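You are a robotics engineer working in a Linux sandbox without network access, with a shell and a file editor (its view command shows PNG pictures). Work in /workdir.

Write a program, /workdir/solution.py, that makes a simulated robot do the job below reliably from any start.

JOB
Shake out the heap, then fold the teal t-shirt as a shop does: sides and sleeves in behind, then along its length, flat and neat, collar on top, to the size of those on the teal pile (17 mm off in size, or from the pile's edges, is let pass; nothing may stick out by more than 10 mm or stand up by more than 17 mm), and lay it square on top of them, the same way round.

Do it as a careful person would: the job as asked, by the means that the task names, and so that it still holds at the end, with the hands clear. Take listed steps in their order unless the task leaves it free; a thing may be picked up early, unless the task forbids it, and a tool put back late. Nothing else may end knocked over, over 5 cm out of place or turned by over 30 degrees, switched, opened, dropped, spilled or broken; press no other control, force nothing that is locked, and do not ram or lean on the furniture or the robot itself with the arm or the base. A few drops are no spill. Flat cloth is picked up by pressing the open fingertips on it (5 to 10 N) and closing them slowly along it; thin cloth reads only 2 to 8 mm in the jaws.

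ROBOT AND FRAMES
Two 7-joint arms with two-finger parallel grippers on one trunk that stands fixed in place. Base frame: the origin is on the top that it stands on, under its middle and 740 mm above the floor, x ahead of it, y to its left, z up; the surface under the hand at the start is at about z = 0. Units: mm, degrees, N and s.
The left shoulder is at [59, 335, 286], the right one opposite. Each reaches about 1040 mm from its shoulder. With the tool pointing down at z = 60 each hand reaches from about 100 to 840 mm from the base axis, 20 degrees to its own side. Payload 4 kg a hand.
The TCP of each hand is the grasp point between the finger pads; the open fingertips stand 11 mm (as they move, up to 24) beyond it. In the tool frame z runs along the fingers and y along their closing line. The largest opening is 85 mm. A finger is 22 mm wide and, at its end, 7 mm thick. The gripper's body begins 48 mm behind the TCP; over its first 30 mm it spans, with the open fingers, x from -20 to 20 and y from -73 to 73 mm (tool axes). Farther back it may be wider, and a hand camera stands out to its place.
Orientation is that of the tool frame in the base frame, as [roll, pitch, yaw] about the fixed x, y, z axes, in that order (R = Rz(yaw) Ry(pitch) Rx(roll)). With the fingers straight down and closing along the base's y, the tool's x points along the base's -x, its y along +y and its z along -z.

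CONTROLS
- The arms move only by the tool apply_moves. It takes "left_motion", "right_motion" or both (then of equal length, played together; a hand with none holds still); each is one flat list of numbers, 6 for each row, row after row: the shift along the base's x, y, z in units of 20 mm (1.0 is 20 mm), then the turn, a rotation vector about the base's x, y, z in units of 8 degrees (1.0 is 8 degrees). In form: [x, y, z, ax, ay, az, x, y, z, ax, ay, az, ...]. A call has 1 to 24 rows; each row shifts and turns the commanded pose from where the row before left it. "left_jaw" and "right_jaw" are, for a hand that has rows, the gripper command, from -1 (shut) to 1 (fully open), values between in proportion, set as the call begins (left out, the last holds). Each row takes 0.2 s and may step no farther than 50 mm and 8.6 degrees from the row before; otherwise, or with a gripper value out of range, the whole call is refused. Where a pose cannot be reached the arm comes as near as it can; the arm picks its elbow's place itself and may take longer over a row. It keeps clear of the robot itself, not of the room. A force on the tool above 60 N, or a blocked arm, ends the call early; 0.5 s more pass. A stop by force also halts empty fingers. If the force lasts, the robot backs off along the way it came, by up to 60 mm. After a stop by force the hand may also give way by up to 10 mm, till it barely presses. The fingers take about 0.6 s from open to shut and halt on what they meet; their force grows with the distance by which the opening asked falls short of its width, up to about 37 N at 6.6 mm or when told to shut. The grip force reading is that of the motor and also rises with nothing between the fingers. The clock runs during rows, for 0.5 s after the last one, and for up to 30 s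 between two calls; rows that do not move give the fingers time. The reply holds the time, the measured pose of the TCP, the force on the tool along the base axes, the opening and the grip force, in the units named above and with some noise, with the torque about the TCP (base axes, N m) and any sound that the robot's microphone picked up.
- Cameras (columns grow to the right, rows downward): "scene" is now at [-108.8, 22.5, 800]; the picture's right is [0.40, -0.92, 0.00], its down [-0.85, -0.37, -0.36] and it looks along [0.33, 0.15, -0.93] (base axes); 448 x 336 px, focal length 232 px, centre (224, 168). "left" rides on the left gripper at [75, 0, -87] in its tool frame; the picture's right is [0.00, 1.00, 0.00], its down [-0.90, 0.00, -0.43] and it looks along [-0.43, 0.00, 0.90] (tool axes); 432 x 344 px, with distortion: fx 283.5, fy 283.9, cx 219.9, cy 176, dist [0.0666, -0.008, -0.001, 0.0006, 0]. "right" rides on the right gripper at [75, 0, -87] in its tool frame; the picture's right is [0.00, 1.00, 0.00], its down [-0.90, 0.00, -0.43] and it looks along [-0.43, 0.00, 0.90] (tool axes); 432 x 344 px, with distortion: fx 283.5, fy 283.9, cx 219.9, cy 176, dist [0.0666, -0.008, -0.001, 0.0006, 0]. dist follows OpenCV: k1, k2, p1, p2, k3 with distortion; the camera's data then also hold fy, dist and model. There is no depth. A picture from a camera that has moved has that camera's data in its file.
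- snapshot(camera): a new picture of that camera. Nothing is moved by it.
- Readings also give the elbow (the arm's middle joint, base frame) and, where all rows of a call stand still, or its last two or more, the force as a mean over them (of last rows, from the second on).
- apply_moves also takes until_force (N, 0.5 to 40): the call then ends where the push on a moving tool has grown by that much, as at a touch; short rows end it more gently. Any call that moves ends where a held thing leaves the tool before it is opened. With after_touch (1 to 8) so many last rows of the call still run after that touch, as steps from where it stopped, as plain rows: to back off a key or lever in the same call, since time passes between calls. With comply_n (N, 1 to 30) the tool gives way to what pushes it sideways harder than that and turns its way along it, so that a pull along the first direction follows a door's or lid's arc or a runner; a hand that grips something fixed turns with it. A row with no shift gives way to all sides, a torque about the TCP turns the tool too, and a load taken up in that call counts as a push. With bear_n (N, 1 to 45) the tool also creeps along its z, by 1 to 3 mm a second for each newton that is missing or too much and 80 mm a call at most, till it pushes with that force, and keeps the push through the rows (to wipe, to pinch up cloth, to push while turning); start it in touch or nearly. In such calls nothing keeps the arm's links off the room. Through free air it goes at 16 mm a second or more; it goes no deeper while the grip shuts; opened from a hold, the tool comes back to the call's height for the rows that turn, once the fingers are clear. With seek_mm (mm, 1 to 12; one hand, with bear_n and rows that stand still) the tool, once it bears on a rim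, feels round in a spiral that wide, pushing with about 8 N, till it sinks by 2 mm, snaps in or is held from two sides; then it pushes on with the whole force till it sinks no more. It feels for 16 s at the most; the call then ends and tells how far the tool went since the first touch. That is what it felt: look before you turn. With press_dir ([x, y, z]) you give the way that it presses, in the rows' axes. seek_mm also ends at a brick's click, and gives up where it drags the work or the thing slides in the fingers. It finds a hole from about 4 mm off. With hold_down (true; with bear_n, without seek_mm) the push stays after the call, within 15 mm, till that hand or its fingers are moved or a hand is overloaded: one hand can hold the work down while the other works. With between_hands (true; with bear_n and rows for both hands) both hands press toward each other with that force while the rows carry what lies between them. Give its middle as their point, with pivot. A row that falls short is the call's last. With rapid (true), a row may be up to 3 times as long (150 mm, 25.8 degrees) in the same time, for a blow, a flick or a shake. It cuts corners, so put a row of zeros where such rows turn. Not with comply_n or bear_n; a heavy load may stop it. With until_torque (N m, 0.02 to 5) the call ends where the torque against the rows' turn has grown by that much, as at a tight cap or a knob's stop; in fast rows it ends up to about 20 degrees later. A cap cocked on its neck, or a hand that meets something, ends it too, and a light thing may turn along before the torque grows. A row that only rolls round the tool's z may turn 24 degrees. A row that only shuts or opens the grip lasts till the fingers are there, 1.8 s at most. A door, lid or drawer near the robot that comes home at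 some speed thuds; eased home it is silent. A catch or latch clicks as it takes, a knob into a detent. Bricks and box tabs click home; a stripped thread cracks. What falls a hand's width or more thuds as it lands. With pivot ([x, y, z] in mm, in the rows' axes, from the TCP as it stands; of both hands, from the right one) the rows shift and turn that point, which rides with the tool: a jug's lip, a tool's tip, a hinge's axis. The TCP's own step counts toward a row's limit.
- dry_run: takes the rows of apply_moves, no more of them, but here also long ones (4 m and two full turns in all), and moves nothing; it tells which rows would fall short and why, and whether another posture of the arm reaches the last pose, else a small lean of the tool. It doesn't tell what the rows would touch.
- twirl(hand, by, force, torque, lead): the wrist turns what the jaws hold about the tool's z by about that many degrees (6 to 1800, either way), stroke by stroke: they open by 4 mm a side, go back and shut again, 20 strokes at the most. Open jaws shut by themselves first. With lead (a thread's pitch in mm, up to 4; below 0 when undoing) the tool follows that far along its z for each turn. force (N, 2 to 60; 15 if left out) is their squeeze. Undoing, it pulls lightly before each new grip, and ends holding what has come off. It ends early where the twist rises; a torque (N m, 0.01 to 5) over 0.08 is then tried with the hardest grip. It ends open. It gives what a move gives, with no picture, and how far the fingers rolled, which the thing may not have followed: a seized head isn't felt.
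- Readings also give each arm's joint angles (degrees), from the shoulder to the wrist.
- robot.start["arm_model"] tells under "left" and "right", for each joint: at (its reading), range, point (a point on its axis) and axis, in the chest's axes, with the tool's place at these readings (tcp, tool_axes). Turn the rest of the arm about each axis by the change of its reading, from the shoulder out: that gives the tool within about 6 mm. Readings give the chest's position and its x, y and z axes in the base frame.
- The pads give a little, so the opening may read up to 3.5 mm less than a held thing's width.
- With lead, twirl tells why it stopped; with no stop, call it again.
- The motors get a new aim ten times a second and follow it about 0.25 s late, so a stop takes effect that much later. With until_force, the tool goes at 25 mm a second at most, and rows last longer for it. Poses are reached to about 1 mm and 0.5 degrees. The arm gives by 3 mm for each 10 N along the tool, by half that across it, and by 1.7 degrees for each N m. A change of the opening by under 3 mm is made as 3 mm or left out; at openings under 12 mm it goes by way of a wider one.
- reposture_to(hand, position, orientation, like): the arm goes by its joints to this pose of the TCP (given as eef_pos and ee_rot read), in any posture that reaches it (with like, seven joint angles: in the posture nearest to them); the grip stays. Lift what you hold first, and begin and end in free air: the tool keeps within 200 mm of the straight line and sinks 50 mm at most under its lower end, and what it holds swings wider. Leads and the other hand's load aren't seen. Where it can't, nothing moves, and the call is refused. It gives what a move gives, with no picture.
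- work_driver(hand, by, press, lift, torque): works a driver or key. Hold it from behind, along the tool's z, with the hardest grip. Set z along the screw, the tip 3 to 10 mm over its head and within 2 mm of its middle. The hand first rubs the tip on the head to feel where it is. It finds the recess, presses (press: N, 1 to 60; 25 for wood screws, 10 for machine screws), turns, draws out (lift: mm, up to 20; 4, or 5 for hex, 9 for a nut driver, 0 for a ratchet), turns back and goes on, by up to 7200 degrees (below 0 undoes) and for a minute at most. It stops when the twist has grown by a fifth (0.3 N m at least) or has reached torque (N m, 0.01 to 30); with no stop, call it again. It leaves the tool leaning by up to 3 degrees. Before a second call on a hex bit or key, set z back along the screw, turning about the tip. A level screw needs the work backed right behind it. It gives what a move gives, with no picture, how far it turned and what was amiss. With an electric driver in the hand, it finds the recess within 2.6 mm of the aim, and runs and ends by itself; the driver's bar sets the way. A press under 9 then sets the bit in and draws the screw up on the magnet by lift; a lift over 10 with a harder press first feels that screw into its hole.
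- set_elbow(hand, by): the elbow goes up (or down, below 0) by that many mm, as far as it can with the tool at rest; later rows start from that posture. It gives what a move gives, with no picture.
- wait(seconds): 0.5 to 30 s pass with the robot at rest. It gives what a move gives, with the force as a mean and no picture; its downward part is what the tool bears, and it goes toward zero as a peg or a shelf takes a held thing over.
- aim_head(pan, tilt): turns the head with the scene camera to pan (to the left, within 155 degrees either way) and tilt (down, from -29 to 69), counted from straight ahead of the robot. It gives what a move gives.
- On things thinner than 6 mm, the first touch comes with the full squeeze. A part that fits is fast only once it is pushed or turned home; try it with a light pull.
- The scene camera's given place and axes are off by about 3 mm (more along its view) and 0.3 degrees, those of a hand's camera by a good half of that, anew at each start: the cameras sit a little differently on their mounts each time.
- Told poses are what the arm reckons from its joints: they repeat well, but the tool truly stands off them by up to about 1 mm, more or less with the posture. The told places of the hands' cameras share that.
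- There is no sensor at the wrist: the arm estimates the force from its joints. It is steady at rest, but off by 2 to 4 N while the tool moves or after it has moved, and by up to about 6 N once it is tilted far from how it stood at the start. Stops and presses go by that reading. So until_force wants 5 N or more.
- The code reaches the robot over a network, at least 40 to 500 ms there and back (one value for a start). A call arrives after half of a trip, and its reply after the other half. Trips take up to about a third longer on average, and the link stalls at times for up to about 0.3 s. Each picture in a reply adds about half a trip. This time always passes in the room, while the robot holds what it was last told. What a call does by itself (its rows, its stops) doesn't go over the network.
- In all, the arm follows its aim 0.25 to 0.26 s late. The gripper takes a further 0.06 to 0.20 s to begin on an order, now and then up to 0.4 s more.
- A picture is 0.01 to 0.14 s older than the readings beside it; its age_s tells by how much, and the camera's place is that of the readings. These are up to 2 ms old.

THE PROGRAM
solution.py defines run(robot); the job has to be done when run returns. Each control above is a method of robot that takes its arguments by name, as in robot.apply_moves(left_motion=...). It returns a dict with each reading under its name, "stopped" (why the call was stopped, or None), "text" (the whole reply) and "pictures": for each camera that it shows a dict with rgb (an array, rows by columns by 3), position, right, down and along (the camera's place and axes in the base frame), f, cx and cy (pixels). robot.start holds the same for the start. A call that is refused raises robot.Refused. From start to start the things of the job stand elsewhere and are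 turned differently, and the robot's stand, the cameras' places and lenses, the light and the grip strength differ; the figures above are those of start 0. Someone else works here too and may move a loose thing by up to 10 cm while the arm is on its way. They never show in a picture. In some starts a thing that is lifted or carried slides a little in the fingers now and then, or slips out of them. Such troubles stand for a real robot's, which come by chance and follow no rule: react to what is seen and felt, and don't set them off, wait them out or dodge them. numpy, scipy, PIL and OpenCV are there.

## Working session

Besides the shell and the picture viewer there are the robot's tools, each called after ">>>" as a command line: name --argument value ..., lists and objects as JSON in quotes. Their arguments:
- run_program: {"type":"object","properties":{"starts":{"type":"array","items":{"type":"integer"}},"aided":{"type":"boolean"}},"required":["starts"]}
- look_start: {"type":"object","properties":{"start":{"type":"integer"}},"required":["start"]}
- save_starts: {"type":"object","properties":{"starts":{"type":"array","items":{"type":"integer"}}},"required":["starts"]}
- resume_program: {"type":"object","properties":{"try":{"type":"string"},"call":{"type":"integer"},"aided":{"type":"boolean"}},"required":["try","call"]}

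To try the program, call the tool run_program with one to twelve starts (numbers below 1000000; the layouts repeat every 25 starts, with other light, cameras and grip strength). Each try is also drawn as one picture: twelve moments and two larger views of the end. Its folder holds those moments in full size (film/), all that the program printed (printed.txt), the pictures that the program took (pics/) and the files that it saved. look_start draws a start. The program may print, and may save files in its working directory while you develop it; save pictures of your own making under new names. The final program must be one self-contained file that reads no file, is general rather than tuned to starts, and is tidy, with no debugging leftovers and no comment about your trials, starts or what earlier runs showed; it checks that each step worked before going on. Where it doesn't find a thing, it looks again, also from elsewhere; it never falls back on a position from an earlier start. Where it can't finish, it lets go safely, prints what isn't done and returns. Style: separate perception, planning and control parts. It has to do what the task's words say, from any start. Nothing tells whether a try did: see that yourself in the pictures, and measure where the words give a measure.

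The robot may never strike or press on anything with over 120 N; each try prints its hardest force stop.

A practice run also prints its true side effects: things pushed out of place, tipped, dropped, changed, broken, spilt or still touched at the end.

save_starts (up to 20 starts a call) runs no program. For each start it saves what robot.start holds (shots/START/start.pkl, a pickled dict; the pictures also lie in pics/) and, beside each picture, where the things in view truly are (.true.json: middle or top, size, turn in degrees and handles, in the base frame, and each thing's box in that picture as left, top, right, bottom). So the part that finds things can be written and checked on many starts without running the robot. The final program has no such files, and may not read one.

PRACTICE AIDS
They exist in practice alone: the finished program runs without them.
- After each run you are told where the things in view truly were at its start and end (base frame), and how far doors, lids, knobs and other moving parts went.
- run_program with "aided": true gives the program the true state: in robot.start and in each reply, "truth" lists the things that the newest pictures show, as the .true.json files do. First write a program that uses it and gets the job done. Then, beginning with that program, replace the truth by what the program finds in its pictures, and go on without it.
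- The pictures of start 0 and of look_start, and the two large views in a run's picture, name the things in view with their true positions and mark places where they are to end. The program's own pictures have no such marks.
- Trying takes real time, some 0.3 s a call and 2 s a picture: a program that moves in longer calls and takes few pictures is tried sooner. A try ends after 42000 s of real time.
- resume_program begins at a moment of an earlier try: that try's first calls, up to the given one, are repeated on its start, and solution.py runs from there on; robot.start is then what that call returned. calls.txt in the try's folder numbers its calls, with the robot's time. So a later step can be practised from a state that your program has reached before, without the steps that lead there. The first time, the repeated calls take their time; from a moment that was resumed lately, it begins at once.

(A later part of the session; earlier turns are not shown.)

View /tmp/m.png

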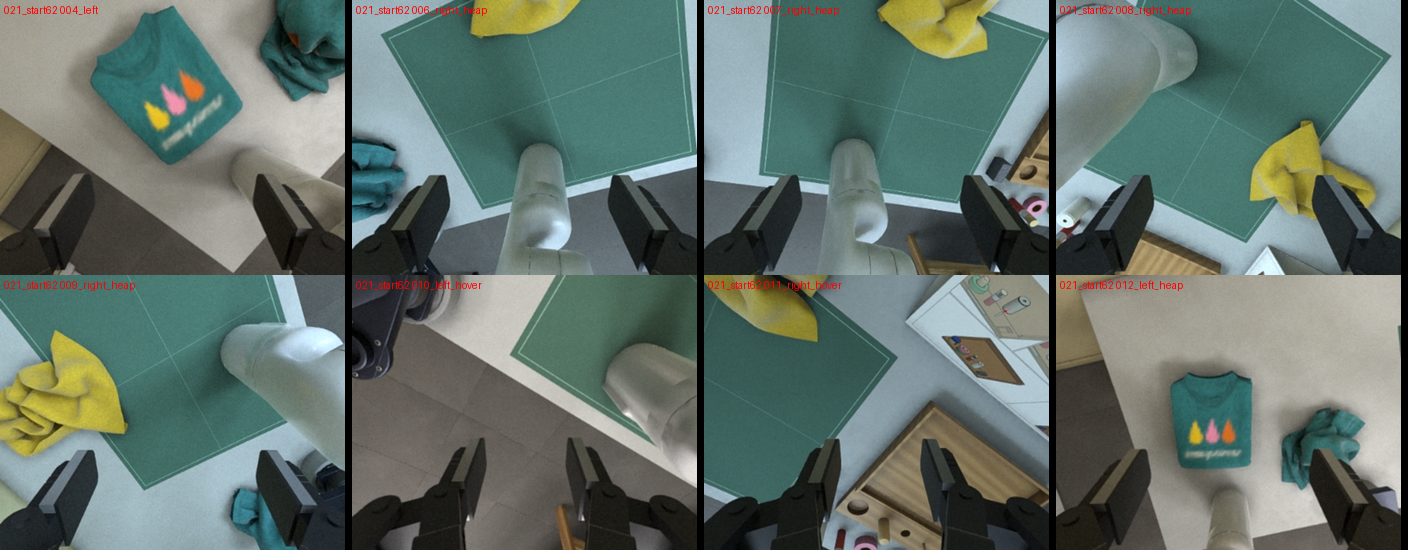

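```bash
cd /workdir; ls; ls dev dev/src; wc -l dev/src/*; cat dev/src/a_head.py dev/src/b_see.py
```

```text
dev
pics
runs
shots
solution.py
start0
dev:
build.sh
e0.py
e1.py
e10.py
e11.py
e12.py
e13.py
e14.py
e2.py
e20.py
e21.py
e3.py
e4.py
e5.py
e6.py
e7.py
e8.py
e9.py
ed.py
geo.py
hook.py
lg.sh
lib.py
mock.py
piles.pkl
show.py
src
src_010
src_014
src_018
tl.py
tops.py
truepiles.pkl
v1.py
v2.py
v3.py
v4.py
v5.py
v6.py
v7.py
w1.py
w2.py
w3.py
w4.py
w5.py
w6.py

dev/src:
a_head.py
b_see.py
c_plan.py
d_control.py
e_job.py
   91 dev/src/a_head.py
  490 dev/src/b_see.py
  335 dev/src/c_plan.py
  178 dev/src/d_control.py
  388 dev/src/e_job.py
 1482 total
"""Shake out a heaped t-shirt, fold it as a shop does and lay it on the pile.

Lengths are in mm and angles in degrees, in the robot's base frame.
"""
import itertools
from contextlib import suppress
from dataclasses import dataclass, replace

import cv2
import numpy as np
from scipy import ndimage
from scipy.spatial.transform import Rotation

HANDS = ("left", "right")
SIDE = {"left": 1, "right": -1}
OTHER = {"left": "right", "right": "left"}
SHOULDER = {"left": np.array([60.0, 330.0, 286.0]), "right": np.array([60.0, -330.0, 286.0])}
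WRIST_TO_TCP = 310.0
CAMERA_ON_TOOL = np.array([75.0, 0.0, -87.0])
CAMERA_TILT = 25.5
CLEAR_VIEW = 9.5
WIDE_OPEN = 85.0
HEAP_OPENING = 46.0


class Setback(Exception):
    """A step did not give what it should."""


class Missed(Setback):
    """A pinch did not take. Nothing was lifted, so the step can be begun again."""


def unit(v):
    v = np.asarray(v, float)
    return v / max(np.linalg.norm(v), 1e-9)


def heading(angle):
    return np.array([np.cos(np.radians(angle)), np.sin(np.radians(angle))])


def bearing(v):
    return float(np.degrees(np.arctan2(v[1], v[0])))


def left_of(v):
    return np.array([-v[1], v[0]])


def wrap(angle):
    return (angle + 180.0) % 360.0 - 180.0


def distance(a, b):
    return float(np.linalg.norm(np.asarray(a, float) - b))


# A pose is [x, y, z, yaw, lean_x, lean_y]. The yaw is counted on through full
# turns, and the lean is the way in which the fingers point off the vertical.
FINGERS_DOWN = Rotation.from_euler("xyz", [180, 0, 180], degrees=True)


def pose(xy, z, yaw, lean=(0.0, 0.0)):
    return np.array([xy[0], xy[1], z, yaw, lean[0], lean[1]], float)


def leaning(lean):
    lean = np.asarray(lean, float)
    return Rotation.from_rotvec(np.stack([lean[..., 1], -lean[..., 0], 0 * lean[..., 0]], axis=-1), degrees=True)


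def rotation_of(p):
    return leaning(p[..., 4:]) * Rotation.from_rotvec(p[..., 3:4] * [0.0, 0.0, 1.0], degrees=True) * FINGERS_DOWN


def shifted(p, xy=(0.0, 0.0), z=0.0):
    return p + np.array([xy[0], xy[1], z, 0.0, 0.0, 0.0])


def along_fingers(p, by):
    return p[..., :3] + by * leaning(p[..., 4:]).apply([0.0, 0.0, -1.0])


def wrist_of(p):
    return along_fingers(p, -WRIST_TO_TCP)


def side_of(hand, up):
    """1 if this hand is to the left of a shirt whose collar points `up`, else -1."""
    return SIDE[hand] * int(np.sign(up[0]))


# --------------------------------------------------------------------------
# Perception
# --------------------------------------------------------------------------

CELL = 2.0
MAP_ORIGIN = np.array([-60.0, -720.0])
MAP_SHAPE = (390, 770)
MAP_XY = MAP_ORIGIN + CELL * np.stack(np.indices(MAP_SHAPE), axis=-1)
TEAL_ON_TABLE = 0.22
TEAL_ON_GREEN = 0.34


def disc(radius):
    size = 2 * int(round(radius / CELL)) + 1
    return cv2.getStructuringElement(cv2.MORPH_ELLIPSE, (size, size))


def grown(mask, by):
    operation = cv2.dilate if by > 0 else cv2.erode
    return operation(mask.astype(np.uint8), disc(abs(by))) > 0


def cells(xy):
    index = np.round((np.asarray(xy) - MAP_ORIGIN) / CELL).astype(int)
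    return tuple(np.clip(index[..., k], 0, MAP_SHAPE[k] - 1) for k in (0, 1))


def area_of(mask):
    return float(mask.sum()) * CELL ** 2


def polygon_mask(corners):
    mask = np.zeros(MAP_SHAPE, np.uint8)
    cv2.fillPoly(mask, [np.round((np.asarray(corners) - MAP_ORIGIN) / CELL).astype(np.int32)[:, ::-1]], 1)
    return mask > 0


def mirrored(mask, through, across):
    return mask[cells(MAP_XY - 2 * ((MAP_XY - through) @ across)[..., None] * across)]


def largest_part(mask):
    labels, count = ndimage.label(mask)
    if count == 0:
        return mask
    return labels == 1 + np.argmax(np.bincount(labels.ravel())[1:])


def tip_length(opening):
    """How far the fingertips stand beyond the TCP."""
    link = 57.0
    return 24.0 - 0.93 * (link - np.sqrt(link ** 2 - (opening / 2.0 - 5.0) ** 2))


class View:
    """One picture, white-balanced on the table, with the robot masked out."""

    def __init__(self, picture, camera, state):
        self.place = np.array(picture["position"], float)
        self.axes = np.array([picture["right"], picture["down"], picture["along"]], float)
        self.lens = np.array([[picture["f"], 0, picture["cx"] - 0.5],
                              [0, picture.get("fy", picture["f"]), picture["cy"] - 0.5], [0, 0, 1]])
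        self.distortion = np.array(picture.get("dist", np.zeros(5)), float)
        self.camera = camera
        raw = np.asarray(picture["rgb"], np.float32)
        self.hidden = self.robot_mask(raw.shape[:2], state)
        self.rgb = raw / self.white(raw)
        red, green, blue = np.moveaxis(cv2.GaussianBlur(self.rgb, (0, 0), 0.7), -1, 0)
        green = green + 0.02
        self.teal = (blue - red) / green
        self.red, self.blue, self.bright = red / green, blue / green, green
        self.cloth = self.with_print(self.teal_pixels())

    def teal_pixels(self):
        """Next to the green mat the colour has to be clearer than next to the grey table."""
        smooth = cv2.blur(self.teal, (5, 5))
        green = (smooth > 0.08) & (smooth < 0.27) & (cv2.blur(self.blue, (5, 5)) < 0.935) & (self.bright > 0.2)
        green = ndimage.binary_dilation(ndimage.binary_opening(green, np.ones((7, 7))), iterations=6)
        teal = (self.teal > np.where(green, TEAL_ON_GREEN, TEAL_ON_TABLE)) & ~self.hidden
        return teal & ndimage.binary_dilation(ndimage.binary_opening(smooth > TEAL_ON_GREEN), iterations=4)

    def with_print(self, teal):
        """Adds to the teal the patches of print that lie in it or on its edge."""
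        printed = (self.bright > 0.2) & ((self.red > 1.3) | (self.blue < 0.6) | (self.red > 1.15) & (self.blue > 0.95))
        patches, count = ndimage.label(ndimage.binary_dilation(printed & ~self.hidden, iterations=3))
        cloth = teal.copy()
        for label, box in enumerate(ndimage.find_objects(patches), 1):
            box = tuple(slice(max(side.start - 3, 0), side.stop + 3) for side in box)
            patch = patches[box] == label
            rim = ndimage.binary_dilation(patch, iterations=2) & ~patch & ~self.hidden[box]
            if rim.any() and teal[box][rim].mean() > 0.45:
                cloth[box] |= ndimage.binary_erosion(patch, iterations=2)
        cloth = cv2.morphologyEx(cloth.astype(np.uint8), cv2.MORPH_CLOSE, np.ones((3, 3), np.uint8))
        return ndimage.binary_fill_holes(cloth)

    def white(self, raw):
        pixels = cv2.blur(raw, (5, 5))[~self.hidden][::5] + 1.0
        red, blue = pixels[:, 0] / pixels[:, 1], pixels[:, 2] / pixels[:, 1]
        grey = pixels[(abs(red - 1.04) < 0.1) & (abs(blue - 0.95) < 0.11) & (pixels[:, 1] > 60)]
        if len(grey) < 200:
            return np.array([1.04, 1.0, 0.95], np.float32) * 1.5 * np.median(pixels[:, 1])
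        blue = grey[:, 2] / grey[:, 1]
        grey = grey[blue > np.percentile(blue, 75) - 0.05]
        return np.median(grey[grey[:, 1] >= np.median(grey[:, 1])], axis=0)

    def project(self, points):
        x, y, depth = np.moveaxis((np.asarray(points, float) - self.place) @ self.axes.T, -1, 0)
        ahead = depth > 5.0
        x, y = x / np.maximum(depth, 5.0), y / np.maximum(depth, 5.0)
        k1, k2, p1, p2, k3 = self.distortion
        r2 = np.minimum(x * x + y * y, 3.0)
        scale = 1 + r2 * (k1 + r2 * (k2 + r2 * k3))
        u = x * scale + 2 * p1 * x * y + p2 * (r2 + 2 * x * x)
        v = y * scale + 2 * p2 * x * y + p1 * (r2 + 2 * y * y)
        pixels = np.stack([u, v], axis=-1) * self.lens.diagonal()[:2] + self.lens[:2, 2]
        return np.where(ahead[..., None], np.clip(pixels, -3000, 3000), -3000.0)

    def rays(self, pixels):
        flat = cv2.undistortPoints(np.array(pixels, float).reshape(-1, 1, 2), self.lens, self.distortion)[:, 0]
        return np.c_[flat, np.ones(len(flat))] @ self.axes

    def at_height(self, pixels, z):
        rays = self.rays(pixels)
        return self.place[:2] + rays[:, :2] * (z - self.place[2]) / rays[:, 2:]

    def robot_mask(self, shape, state):
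        mask = np.zeros(shape, np.uint8)
        links = [([0, 0, 0], [0, 0, 10], 52), ([0, 0, 0], [-10, 0, 330], 46), ([-10, 0, 330], [-100, 0, 650], 28)]
        for hand in HANDS:
            tcp = np.array(state[hand + "_eef_pos"], float)
            turn = Rotation.from_euler("xyz", state[hand + "_ee_rot"], degrees=True)
            wrist, elbow = tcp + turn.apply([0, 0, -WRIST_TO_TCP]), state[hand + "_elbow"]
            links += [(SHOULDER[hand] * [1, 1, 0], SHOULDER[hand], 50), (SHOULDER[hand], elbow, 62)]
            if hand != self.camera:
                links += [(elbow, wrist, 58), (wrist, tcp + turn.apply([0, 0, -50]), 90)]
                continue
            opening = state[hand + "_grip_width"]
            inner, tip = opening / 2.0 - 2.0, tip_length(opening) + 2.0
            outline = [(13, inner, tip), (13, inner + 12, tip), (20, inner + 26, tip - 38),
                       (13, inner, tip - 42), (21, inner + 36, -48), (21, inner - 8, -48)]
            for side in (-1, 1):
                corners = [(sign * x, side * y, z) for x, y, z in outline for sign in (-1, 1)]
                pixels = self.project(tcp + turn.apply(corners)).astype(np.int32)
                cv2.fillConvexPoly(mask, cv2.convexHull(pixels), 1)
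        for start, end, radius in links:
            balls = np.linspace(start, end, 16)
            depths = (balls - self.place) @ self.axes[2]
            for pixel, depth in zip(self.project(balls), depths):
                if depth > radius:
                    cv2.circle(mask, (int(pixel[0]), int(pixel[1])), int(self.lens[0, 0] * radius / depth), 1, -1)
        return mask > 0

    def on_plane(self, z, *layers):
        """Maps layers of the picture onto a level plane; the first result tells what is seen."""
        pixels = self.project(np.dstack([MAP_XY, np.full(MAP_SHAPE, z)])).astype(np.float32)
        maps = [cv2.remap(layer.astype(np.float32), pixels, None, cv2.INTER_LINEAR)
                for layer in (~self.hidden,) + layers]
        return [maps[0] > 0.99] + maps[1:]

    def print_drops(self):
        """The middles of the print's yellow, pink and orange drops: one triple for each print."""
        on_cloth = self.cloth & (self.bright > 0.3)
        colours = [(self.red > 0.95) & (self.red < 1.35) & (self.blue < 0.55),
                   (self.red > 1.15) & (self.blue > 0.95), (self.red > 1.45) & (self.blue < 0.8)]
        cut_off = ndimage.binary_dilation(self.hidden, iterations=3, border_value=1)
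        found = []
        for colour in colours:
            count, labels, stats, middles = cv2.connectedComponentsWithStats((colour & on_cloth).astype(np.uint8))
            found.append([middles[i] for i in range(1, count)
                          if stats[i, cv2.CC_STAT_AREA] >= 25 and not cut_off[labels == i].any()])
        return [np.array(three) for three in itertools.product(*found)
                if distance((three[0] + three[2]) / 2, three[1]) < 0.15 * distance(three[0], three[2]) < 20]


def teal_footprint(views, z=2.0):
    """What is teal on the table in every view that sees it, and what is seen at all."""
    seen_any, teal_all = np.zeros(MAP_SHAPE, bool), np.ones(MAP_SHAPE, bool)
    for view in views:
        seen, teal = view.on_plane(z, view.cloth)
        seen_any |= seen
        teal_all &= (teal > 0.45) | ~seen
    return seen_any & teal_all, seen_any


def teal_from_above(views, z):
    """What is teal at this height, each place taken from the view that is most nearly over it."""
    best, teal = np.full(MAP_SHAPE, np.inf), np.zeros(MAP_SHAPE, bool)
    for view in views:
        seen, level = view.on_plane(z, view.cloth)
        off = np.linalg.norm(MAP_XY - view.place[:2], axis=-1) / (view.place[2] - z)
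        better = seen & (off < best)
        best[better], teal[better] = off[better], level[better] > 0.45
    return teal, np.isfinite(best)


def clutter(views):
    """Where things of a warm colour lie, which the table, the mat and the shirts have not."""
    votes, looks = np.zeros(MAP_SHAPE), np.zeros(MAP_SHAPE)
    for view in views:
        warm = (view.blue < 0.62) & (view.red > 0.95) & ~view.cloth
        seen, share = view.on_plane(15.0, warm)
        votes += seen * share
        looks += seen
    return grown(grown((votes > 0.5 * looks) & (looks > 0), -6), 6)


def wall_distance(views):
    """Where the table ends ahead of the robot."""
    found = []
    for view in views:
        seen, blue = view.on_plane(0.0, view.blue)
        wall = seen & (blue < 0.88) & (blue > 0.62) & (abs(MAP_XY[..., 1]) < 400)
        step = ndimage.correlate1d(np.where(wall, 1.0, -1.0 * (seen & (blue > 0.88))), [-1] * 12 + [1] * 12, axis=0)
        step[MAP_XY[..., 0] < 520] = 0
        found += list(MAP_XY[step.argmax(axis=0), 0, 0][step.max(axis=0) >= 20])
    return float(np.median(found)) if len(found) > 30 else None


def outline_of(mask):
    """The outline of a part of the map, anticlockwise, with a point every CELL mm."""
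    smooth = cv2.GaussianBlur(mask.astype(np.float32), (0, 0), 0.8) > 0.5
    contours, _ = cv2.findContours(smooth.astype(np.uint8), cv2.RETR_EXTERNAL, cv2.CHAIN_APPROX_NONE)
    if not contours or max(map(len, contours)) < 20:
        raise Setback("the shirt is not to be seen")
    points = MAP_ORIGIN + CELL * max(contours, key=len)[:, 0, ::-1]
    if cv2.contourArea(points.astype(np.float32), True) < 0:
        points = points[::-1]
    points = ndimage.gaussian_filter1d(points, 1.0, axis=0, mode="wrap")
    closed = np.vstack([points, points[:1]])
    along = np.r_[0, np.cumsum(np.linalg.norm(np.diff(closed, axis=0), axis=1))]
    even = np.arange(0, along[-1], CELL)
    return np.c_[np.interp(even, along, closed[:, 0]), np.interp(even, along, closed[:, 1])]


@dataclass
class Oblong:
    """A folded shirt: `up` points to its collar."""
    middle: np.ndarray
    up: np.ndarray
    width: float
    length: float
    top: float

    def point(self, along, across):
        return self.middle + along * self.up + across * left_of(self.up)

    def local(self, xy):
        return (xy - self.middle) @ np.c_[self.up, left_of(self.up)]

    def mask(self, margin=0.0):
        a, b = self.length / 2 + margin, self.width / 2 + margin
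        return polygon_mask([self.point(a, b), self.point(-a, b), self.point(-a, -b), self.point(a, -b)])


def crossing(views, pixels):
    """The point nearest to the rays through these pixels."""
    matrix, vector = np.zeros((3, 3)), np.zeros(3)
    for view, pixel in zip(views, pixels):
        ray = unit(view.rays([pixel])[0])
        across = np.eye(3) - np.outer(ray, ray)
        matrix += across
        vector += across @ view.place
    return np.linalg.solve(matrix, vector)


def raised_print(views):
    """The drops of the print that lies highest, from all views of it; None if there are too few."""
    sights = [(view, drops) for view in views for drops in view.print_drops()]

    def meeting(some):
        return np.array([crossing([view for view, _ in some], [drops[k] for _, drops in some]) for k in range(3)])

    def agreeing(points, some):
        return [(view, drops) for view, drops in some if abs(view.project(points) - drops).max() < 5]

    pairs = [pair for pair in itertools.combinations(sights, 2)
             if distance(pair[0][0].place[:2], pair[1][0].place[:2]) > 80 and len(agreeing(meeting(pair), pair)) == 2]
    if not pairs:
        return None
    return meeting(agreeing(max(map(meeting, pairs), key=lambda points: points[:, 2].mean()), sights))


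def print_near(view, xy, z):
    """The drops of the print nearest to this place, if it lies at this height; None if none is near."""
    found = [np.c_[view.at_height(drops, z), np.full(3, z)] for drops in view.print_drops()]
    found = [drops for drops in found if distance(drops[1, :2], xy) < 150]
    return min(found, key=lambda drops: distance(drops[1, :2], xy), default=None)


def collar_way(drops):
    return -left_of(unit(drops[0, :2] - drops[2, :2]))


def reach_in(mask, start, direction):
    """How far the mask goes on from the start in this direction."""
    steps = np.arange(0.0, 520.0)
    return steps[np.argmin(np.r_[mask[cells(start + steps[:-1, None] * direction)], False])]


def fit_oblong(mask, inside, up, top):
    """Fits the oblong with straight sides and a straight foot that holds the point `inside`."""
    for _ in range(3):
        left = left_of(up)
        foot = np.median([reach_in(mask, inside + s * left, -up) for s in np.arange(-60.0, 61.0, 6.0)])
        head = np.percentile([reach_in(mask, inside + s * left, up) for s in np.arange(-70.0, 71.0, 4.0)], 90)
        stations = np.arange(20.0 - foot, max(head - 40.0, 100.0 - foot), 5.0)
        sides = [np.array([reach_in(mask, inside + s * up, sign * left) for s in stations]) for sign in (1, -1)]
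        slopes = [sign * np.median((side[12:] - side[:-12]) / 60.0) for sign, side in zip((1, -1), sides)]
        on_left, on_right = np.median(sides[0]), np.median(sides[1])
        inside = inside + up * (head - foot) / 2 + left * (on_left - on_right) / 2
        up = unit(up + np.mean(slopes) * left)
    return Oblong(inside, up, on_left + on_right, head + foot, top)


def folded_in(shirt, up):
    return fit_oblong(shirt, outline_of(shirt).mean(axis=0), up, 20.0)


def pile_in(view, drops):
    """The top shirt of the pile, from a view straight down on it and its print's drops.

    The print lies on the shirt's middle line, so teal that has no mirror image
    across that line belongs to something else.
    """
    top, middle, up = float(drops[:, 2].mean()), drops[1, :2], collar_way(drops)
    mask, _ = teal_from_above([view], top - 4.0)
    return fit_oblong(mask & grown(mirrored(mask, middle, left_of(up)), 8), middle, up, top)


def sticking_out(mask, shape):
    """How far the mask reaches beyond the oblong."""
    beyond = abs(shape.local(outline_of(mask))) - [shape.length / 2, shape.width / 2]
    return float(beyond.max())


def overhang(view, pile):
    """How far the shirt on the pile reaches beyond it."""
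    teal, _ = teal_from_above([view], pile.top + 20.0)
    return sticking_out(largest_part(teal & pile.mask(60.0)), pile)


def has_moved(shirt, views):
    """Whether much of what was teal is now seen to be bare."""
    teal, seen = teal_footprint(views)
    bare = grown(shirt, -10) & seen & ~teal
    return area_of(grown(bare, -4)) > 1200.0


@dataclass
class Room:
    wall: float
    clutter: np.ndarray
    pile: Oblong


def loose_teal(teal, room):
    """The shirt: the largest teal part that is not the pile."""
    return largest_part(grown(grown(teal & ~room.pile.mask(20.0), -5), 5) & teal)


def beside_pile(view, pile):
    """Takes the pile, with all that it hides, out of what the view sees."""
    box = [np.r_[pile.point(a * (pile.length / 2 + 12), b * (pile.width / 2 + 14)), z]
           for a in (-1, 1) for b in (-1, 1) for z in (0.0, pile.top)]
    covered = np.zeros(view.hidden.shape, np.uint8)
    cv2.fillConvexPoly(covered, cv2.convexHull(view.project(box).astype(np.int32)), 1)
    view.hidden = view.hidden | (covered > 0)
    return view


@dataclass
class Spread:
    """A shirt that lies flat: s counts from the hem to the collar, t to the left of its middle line."""
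    hem: np.ndarray
    up: np.ndarray
    length: float
    half: float
    outline: np.ndarray

    def point(self, s, t):
        return self.hem + s * self.up + t * left_of(self.up)

    def local(self, xy):
        return (xy - self.hem) @ np.c_[self.up, left_of(self.up)]

    def edge(self, side, first, last):
        """The points (s, t) of the outline's left (1) or right (-1) side, every 5 mm."""
        points = self.local(self.outline)
        stations = np.arange(first, last, 5.0)
        near = abs(points[:, 0] - stations[:, None]) < 2.5
        if not near.any(axis=1).all() or len(stations) < 2:
            raise Setback("the shirt does not lie spread")
        return np.c_[stations, side * np.where(near, side * points[:, 1], -np.inf).max(axis=1)]

    def edge_line(self, side, first, last):
        """That side's distance from the middle line, as a straight line in s."""
        s, t = self.edge(side, first, last).T
        return np.poly1d(np.polyfit(s, side * t, 1))

    def followed(self, shirt, side):
        """The same shirt as it lies now, going by a side that was left alone."""
        now = replace(self, outline=outline_of(shirt))
        moved = side * (now.edge_line(side, 60, 220) - self.edge_line(side, 60, 220))
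        return replace(now, hem=now.point(0, moved[0]), up=unit(now.up + moved[1] * left_of(now.up)))


def spread_in(shirt, up):
    """Fits the middle line to the straight sides next to the hem; `up` is the rough way to the collar."""
    outline = outline_of(shirt)
    flat = Spread(outline.mean(axis=0), np.asarray(up, float), 0.0, 0.0, outline)
    for _ in range(3):
        s, t = flat.local(outline).T
        on_hem = (abs(t) < 60) & (s < s.min() + 60)
        if not on_hem.any():
            raise Setback("the shirt does not lie spread")
        hem = np.median(s[on_hem])
        left, right = flat.edge(1, hem + 40, hem + 220), flat.edge(-1, hem + 40, hem + 220)
        middle = (left[:, 1] + right[:, 1]) / 2
        slope = np.median(middle[18:] - middle[:-18]) / 90.0
        origin = flat.point(hem, np.median(middle - slope * (left[:, 0] - hem)))
        flat = Spread(origin, unit(flat.up + slope * left_of(flat.up)), s.max() - hem,
                      float(np.median(left[:, 1] - right[:, 1])) / 2, outline)
    return flat


def flat_in(shirt):
    """The shirt if it lies flat with its hem to the wall: even, whole and of a shirt's build. Else None."""
    try:
        flat = spread_in(shirt, (-1.0, 0.0))
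    except Setback:
        return None
    even = area_of(shirt & mirrored(shirt, flat.hem, left_of(flat.up))) > 0.935 * area_of(shirt)
    whole = 0.96 < area_of(shirt) / (2 * flat.half * flat.length) < 1.1
    build = 1.23 < flat.length / (2 * flat.half) < 1.45
    return flat if even and whole and build and abs(wrap(bearing(flat.up) - 180.0)) < 15.0 else None


def ridge_in(views, flat):
    """How strongly a ridge shades the flat shirt across its width, as a pleat underneath does."""
    s, t = np.meshgrid(np.arange(70.0, flat.length - 90.0, CELL), np.arange(0.0, 110.0, CELL), indexing="ij")
    shading = []
    for view in views:
        side = np.sign(flat.local(view.place[:2])[1])
        at = cells(flat.point(s[..., None], side * t[..., None]))
        bright = view.on_plane(4.0, np.log(view.bright))[1][at]
        fine = ndimage.gaussian_filter(bright, (1.5, 12.0)) - ndimage.gaussian_filter(bright, (7.0, 12.0))
        shading.append(np.ptp(fine[8:-8, :40], axis=0).mean())
    return float(np.mean(shading))


@dataclass
class Hem:
    """A straight edge between two corners, left and right as seen from inside the shirt."""
    left: np.ndarray
    right: np.ndarray

    @property
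    def out(self):
        return -left_of(unit(self.left - self.right))


def prints_in(views):
    """The drops of each print that is seen on the table."""
    return [view.at_height(drops, 8.0) for view in views for drops in view.print_drops()]


def hem_in(shirt, prints, pile):
    """The edge that is most like a hem: straight, square at its ends, long enough and far from the print. Else None."""
    outline = outline_of(shirt)
    best, least = None, 40.0
    for angle in np.arange(-180.0, 180.0, 4.0):
        first, last = [np.argmax(outline @ heading(angle + aside)) for aside in (-31.0, 31.0)]
        hem = Hem(outline[last], outline[first])
        length = distance(hem.left, hem.right)
        if not 1.33 < length / pile.width < 1.9 or any((hem.left - drops[1]) @ hem.out < 150.0 for drops in prints):
            continue
        edge = np.roll(outline, -first, axis=0)[:(last - first) % len(outline)]
        inside = (hem.left + hem.right) / 2 - 50.0 * hem.out
        behind = sum(reach_in(shirt, inside, side * left_of(hem.out)) for side in (-1, 1))
        fault = abs((edge - hem.right) @ hem.out).max() + 0.3 * abs(behind - length) + 0.5 * abs(wrap(angle - bearing(hem.out)))
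        if fault < least:
            best, least = hem, fault
    return best


def front_is_up(prints, hem):
    """Whether the print stands upright over this hem."""
    return any(collar_way(drops) @ hem.out < -0.7 for drops in prints)
```

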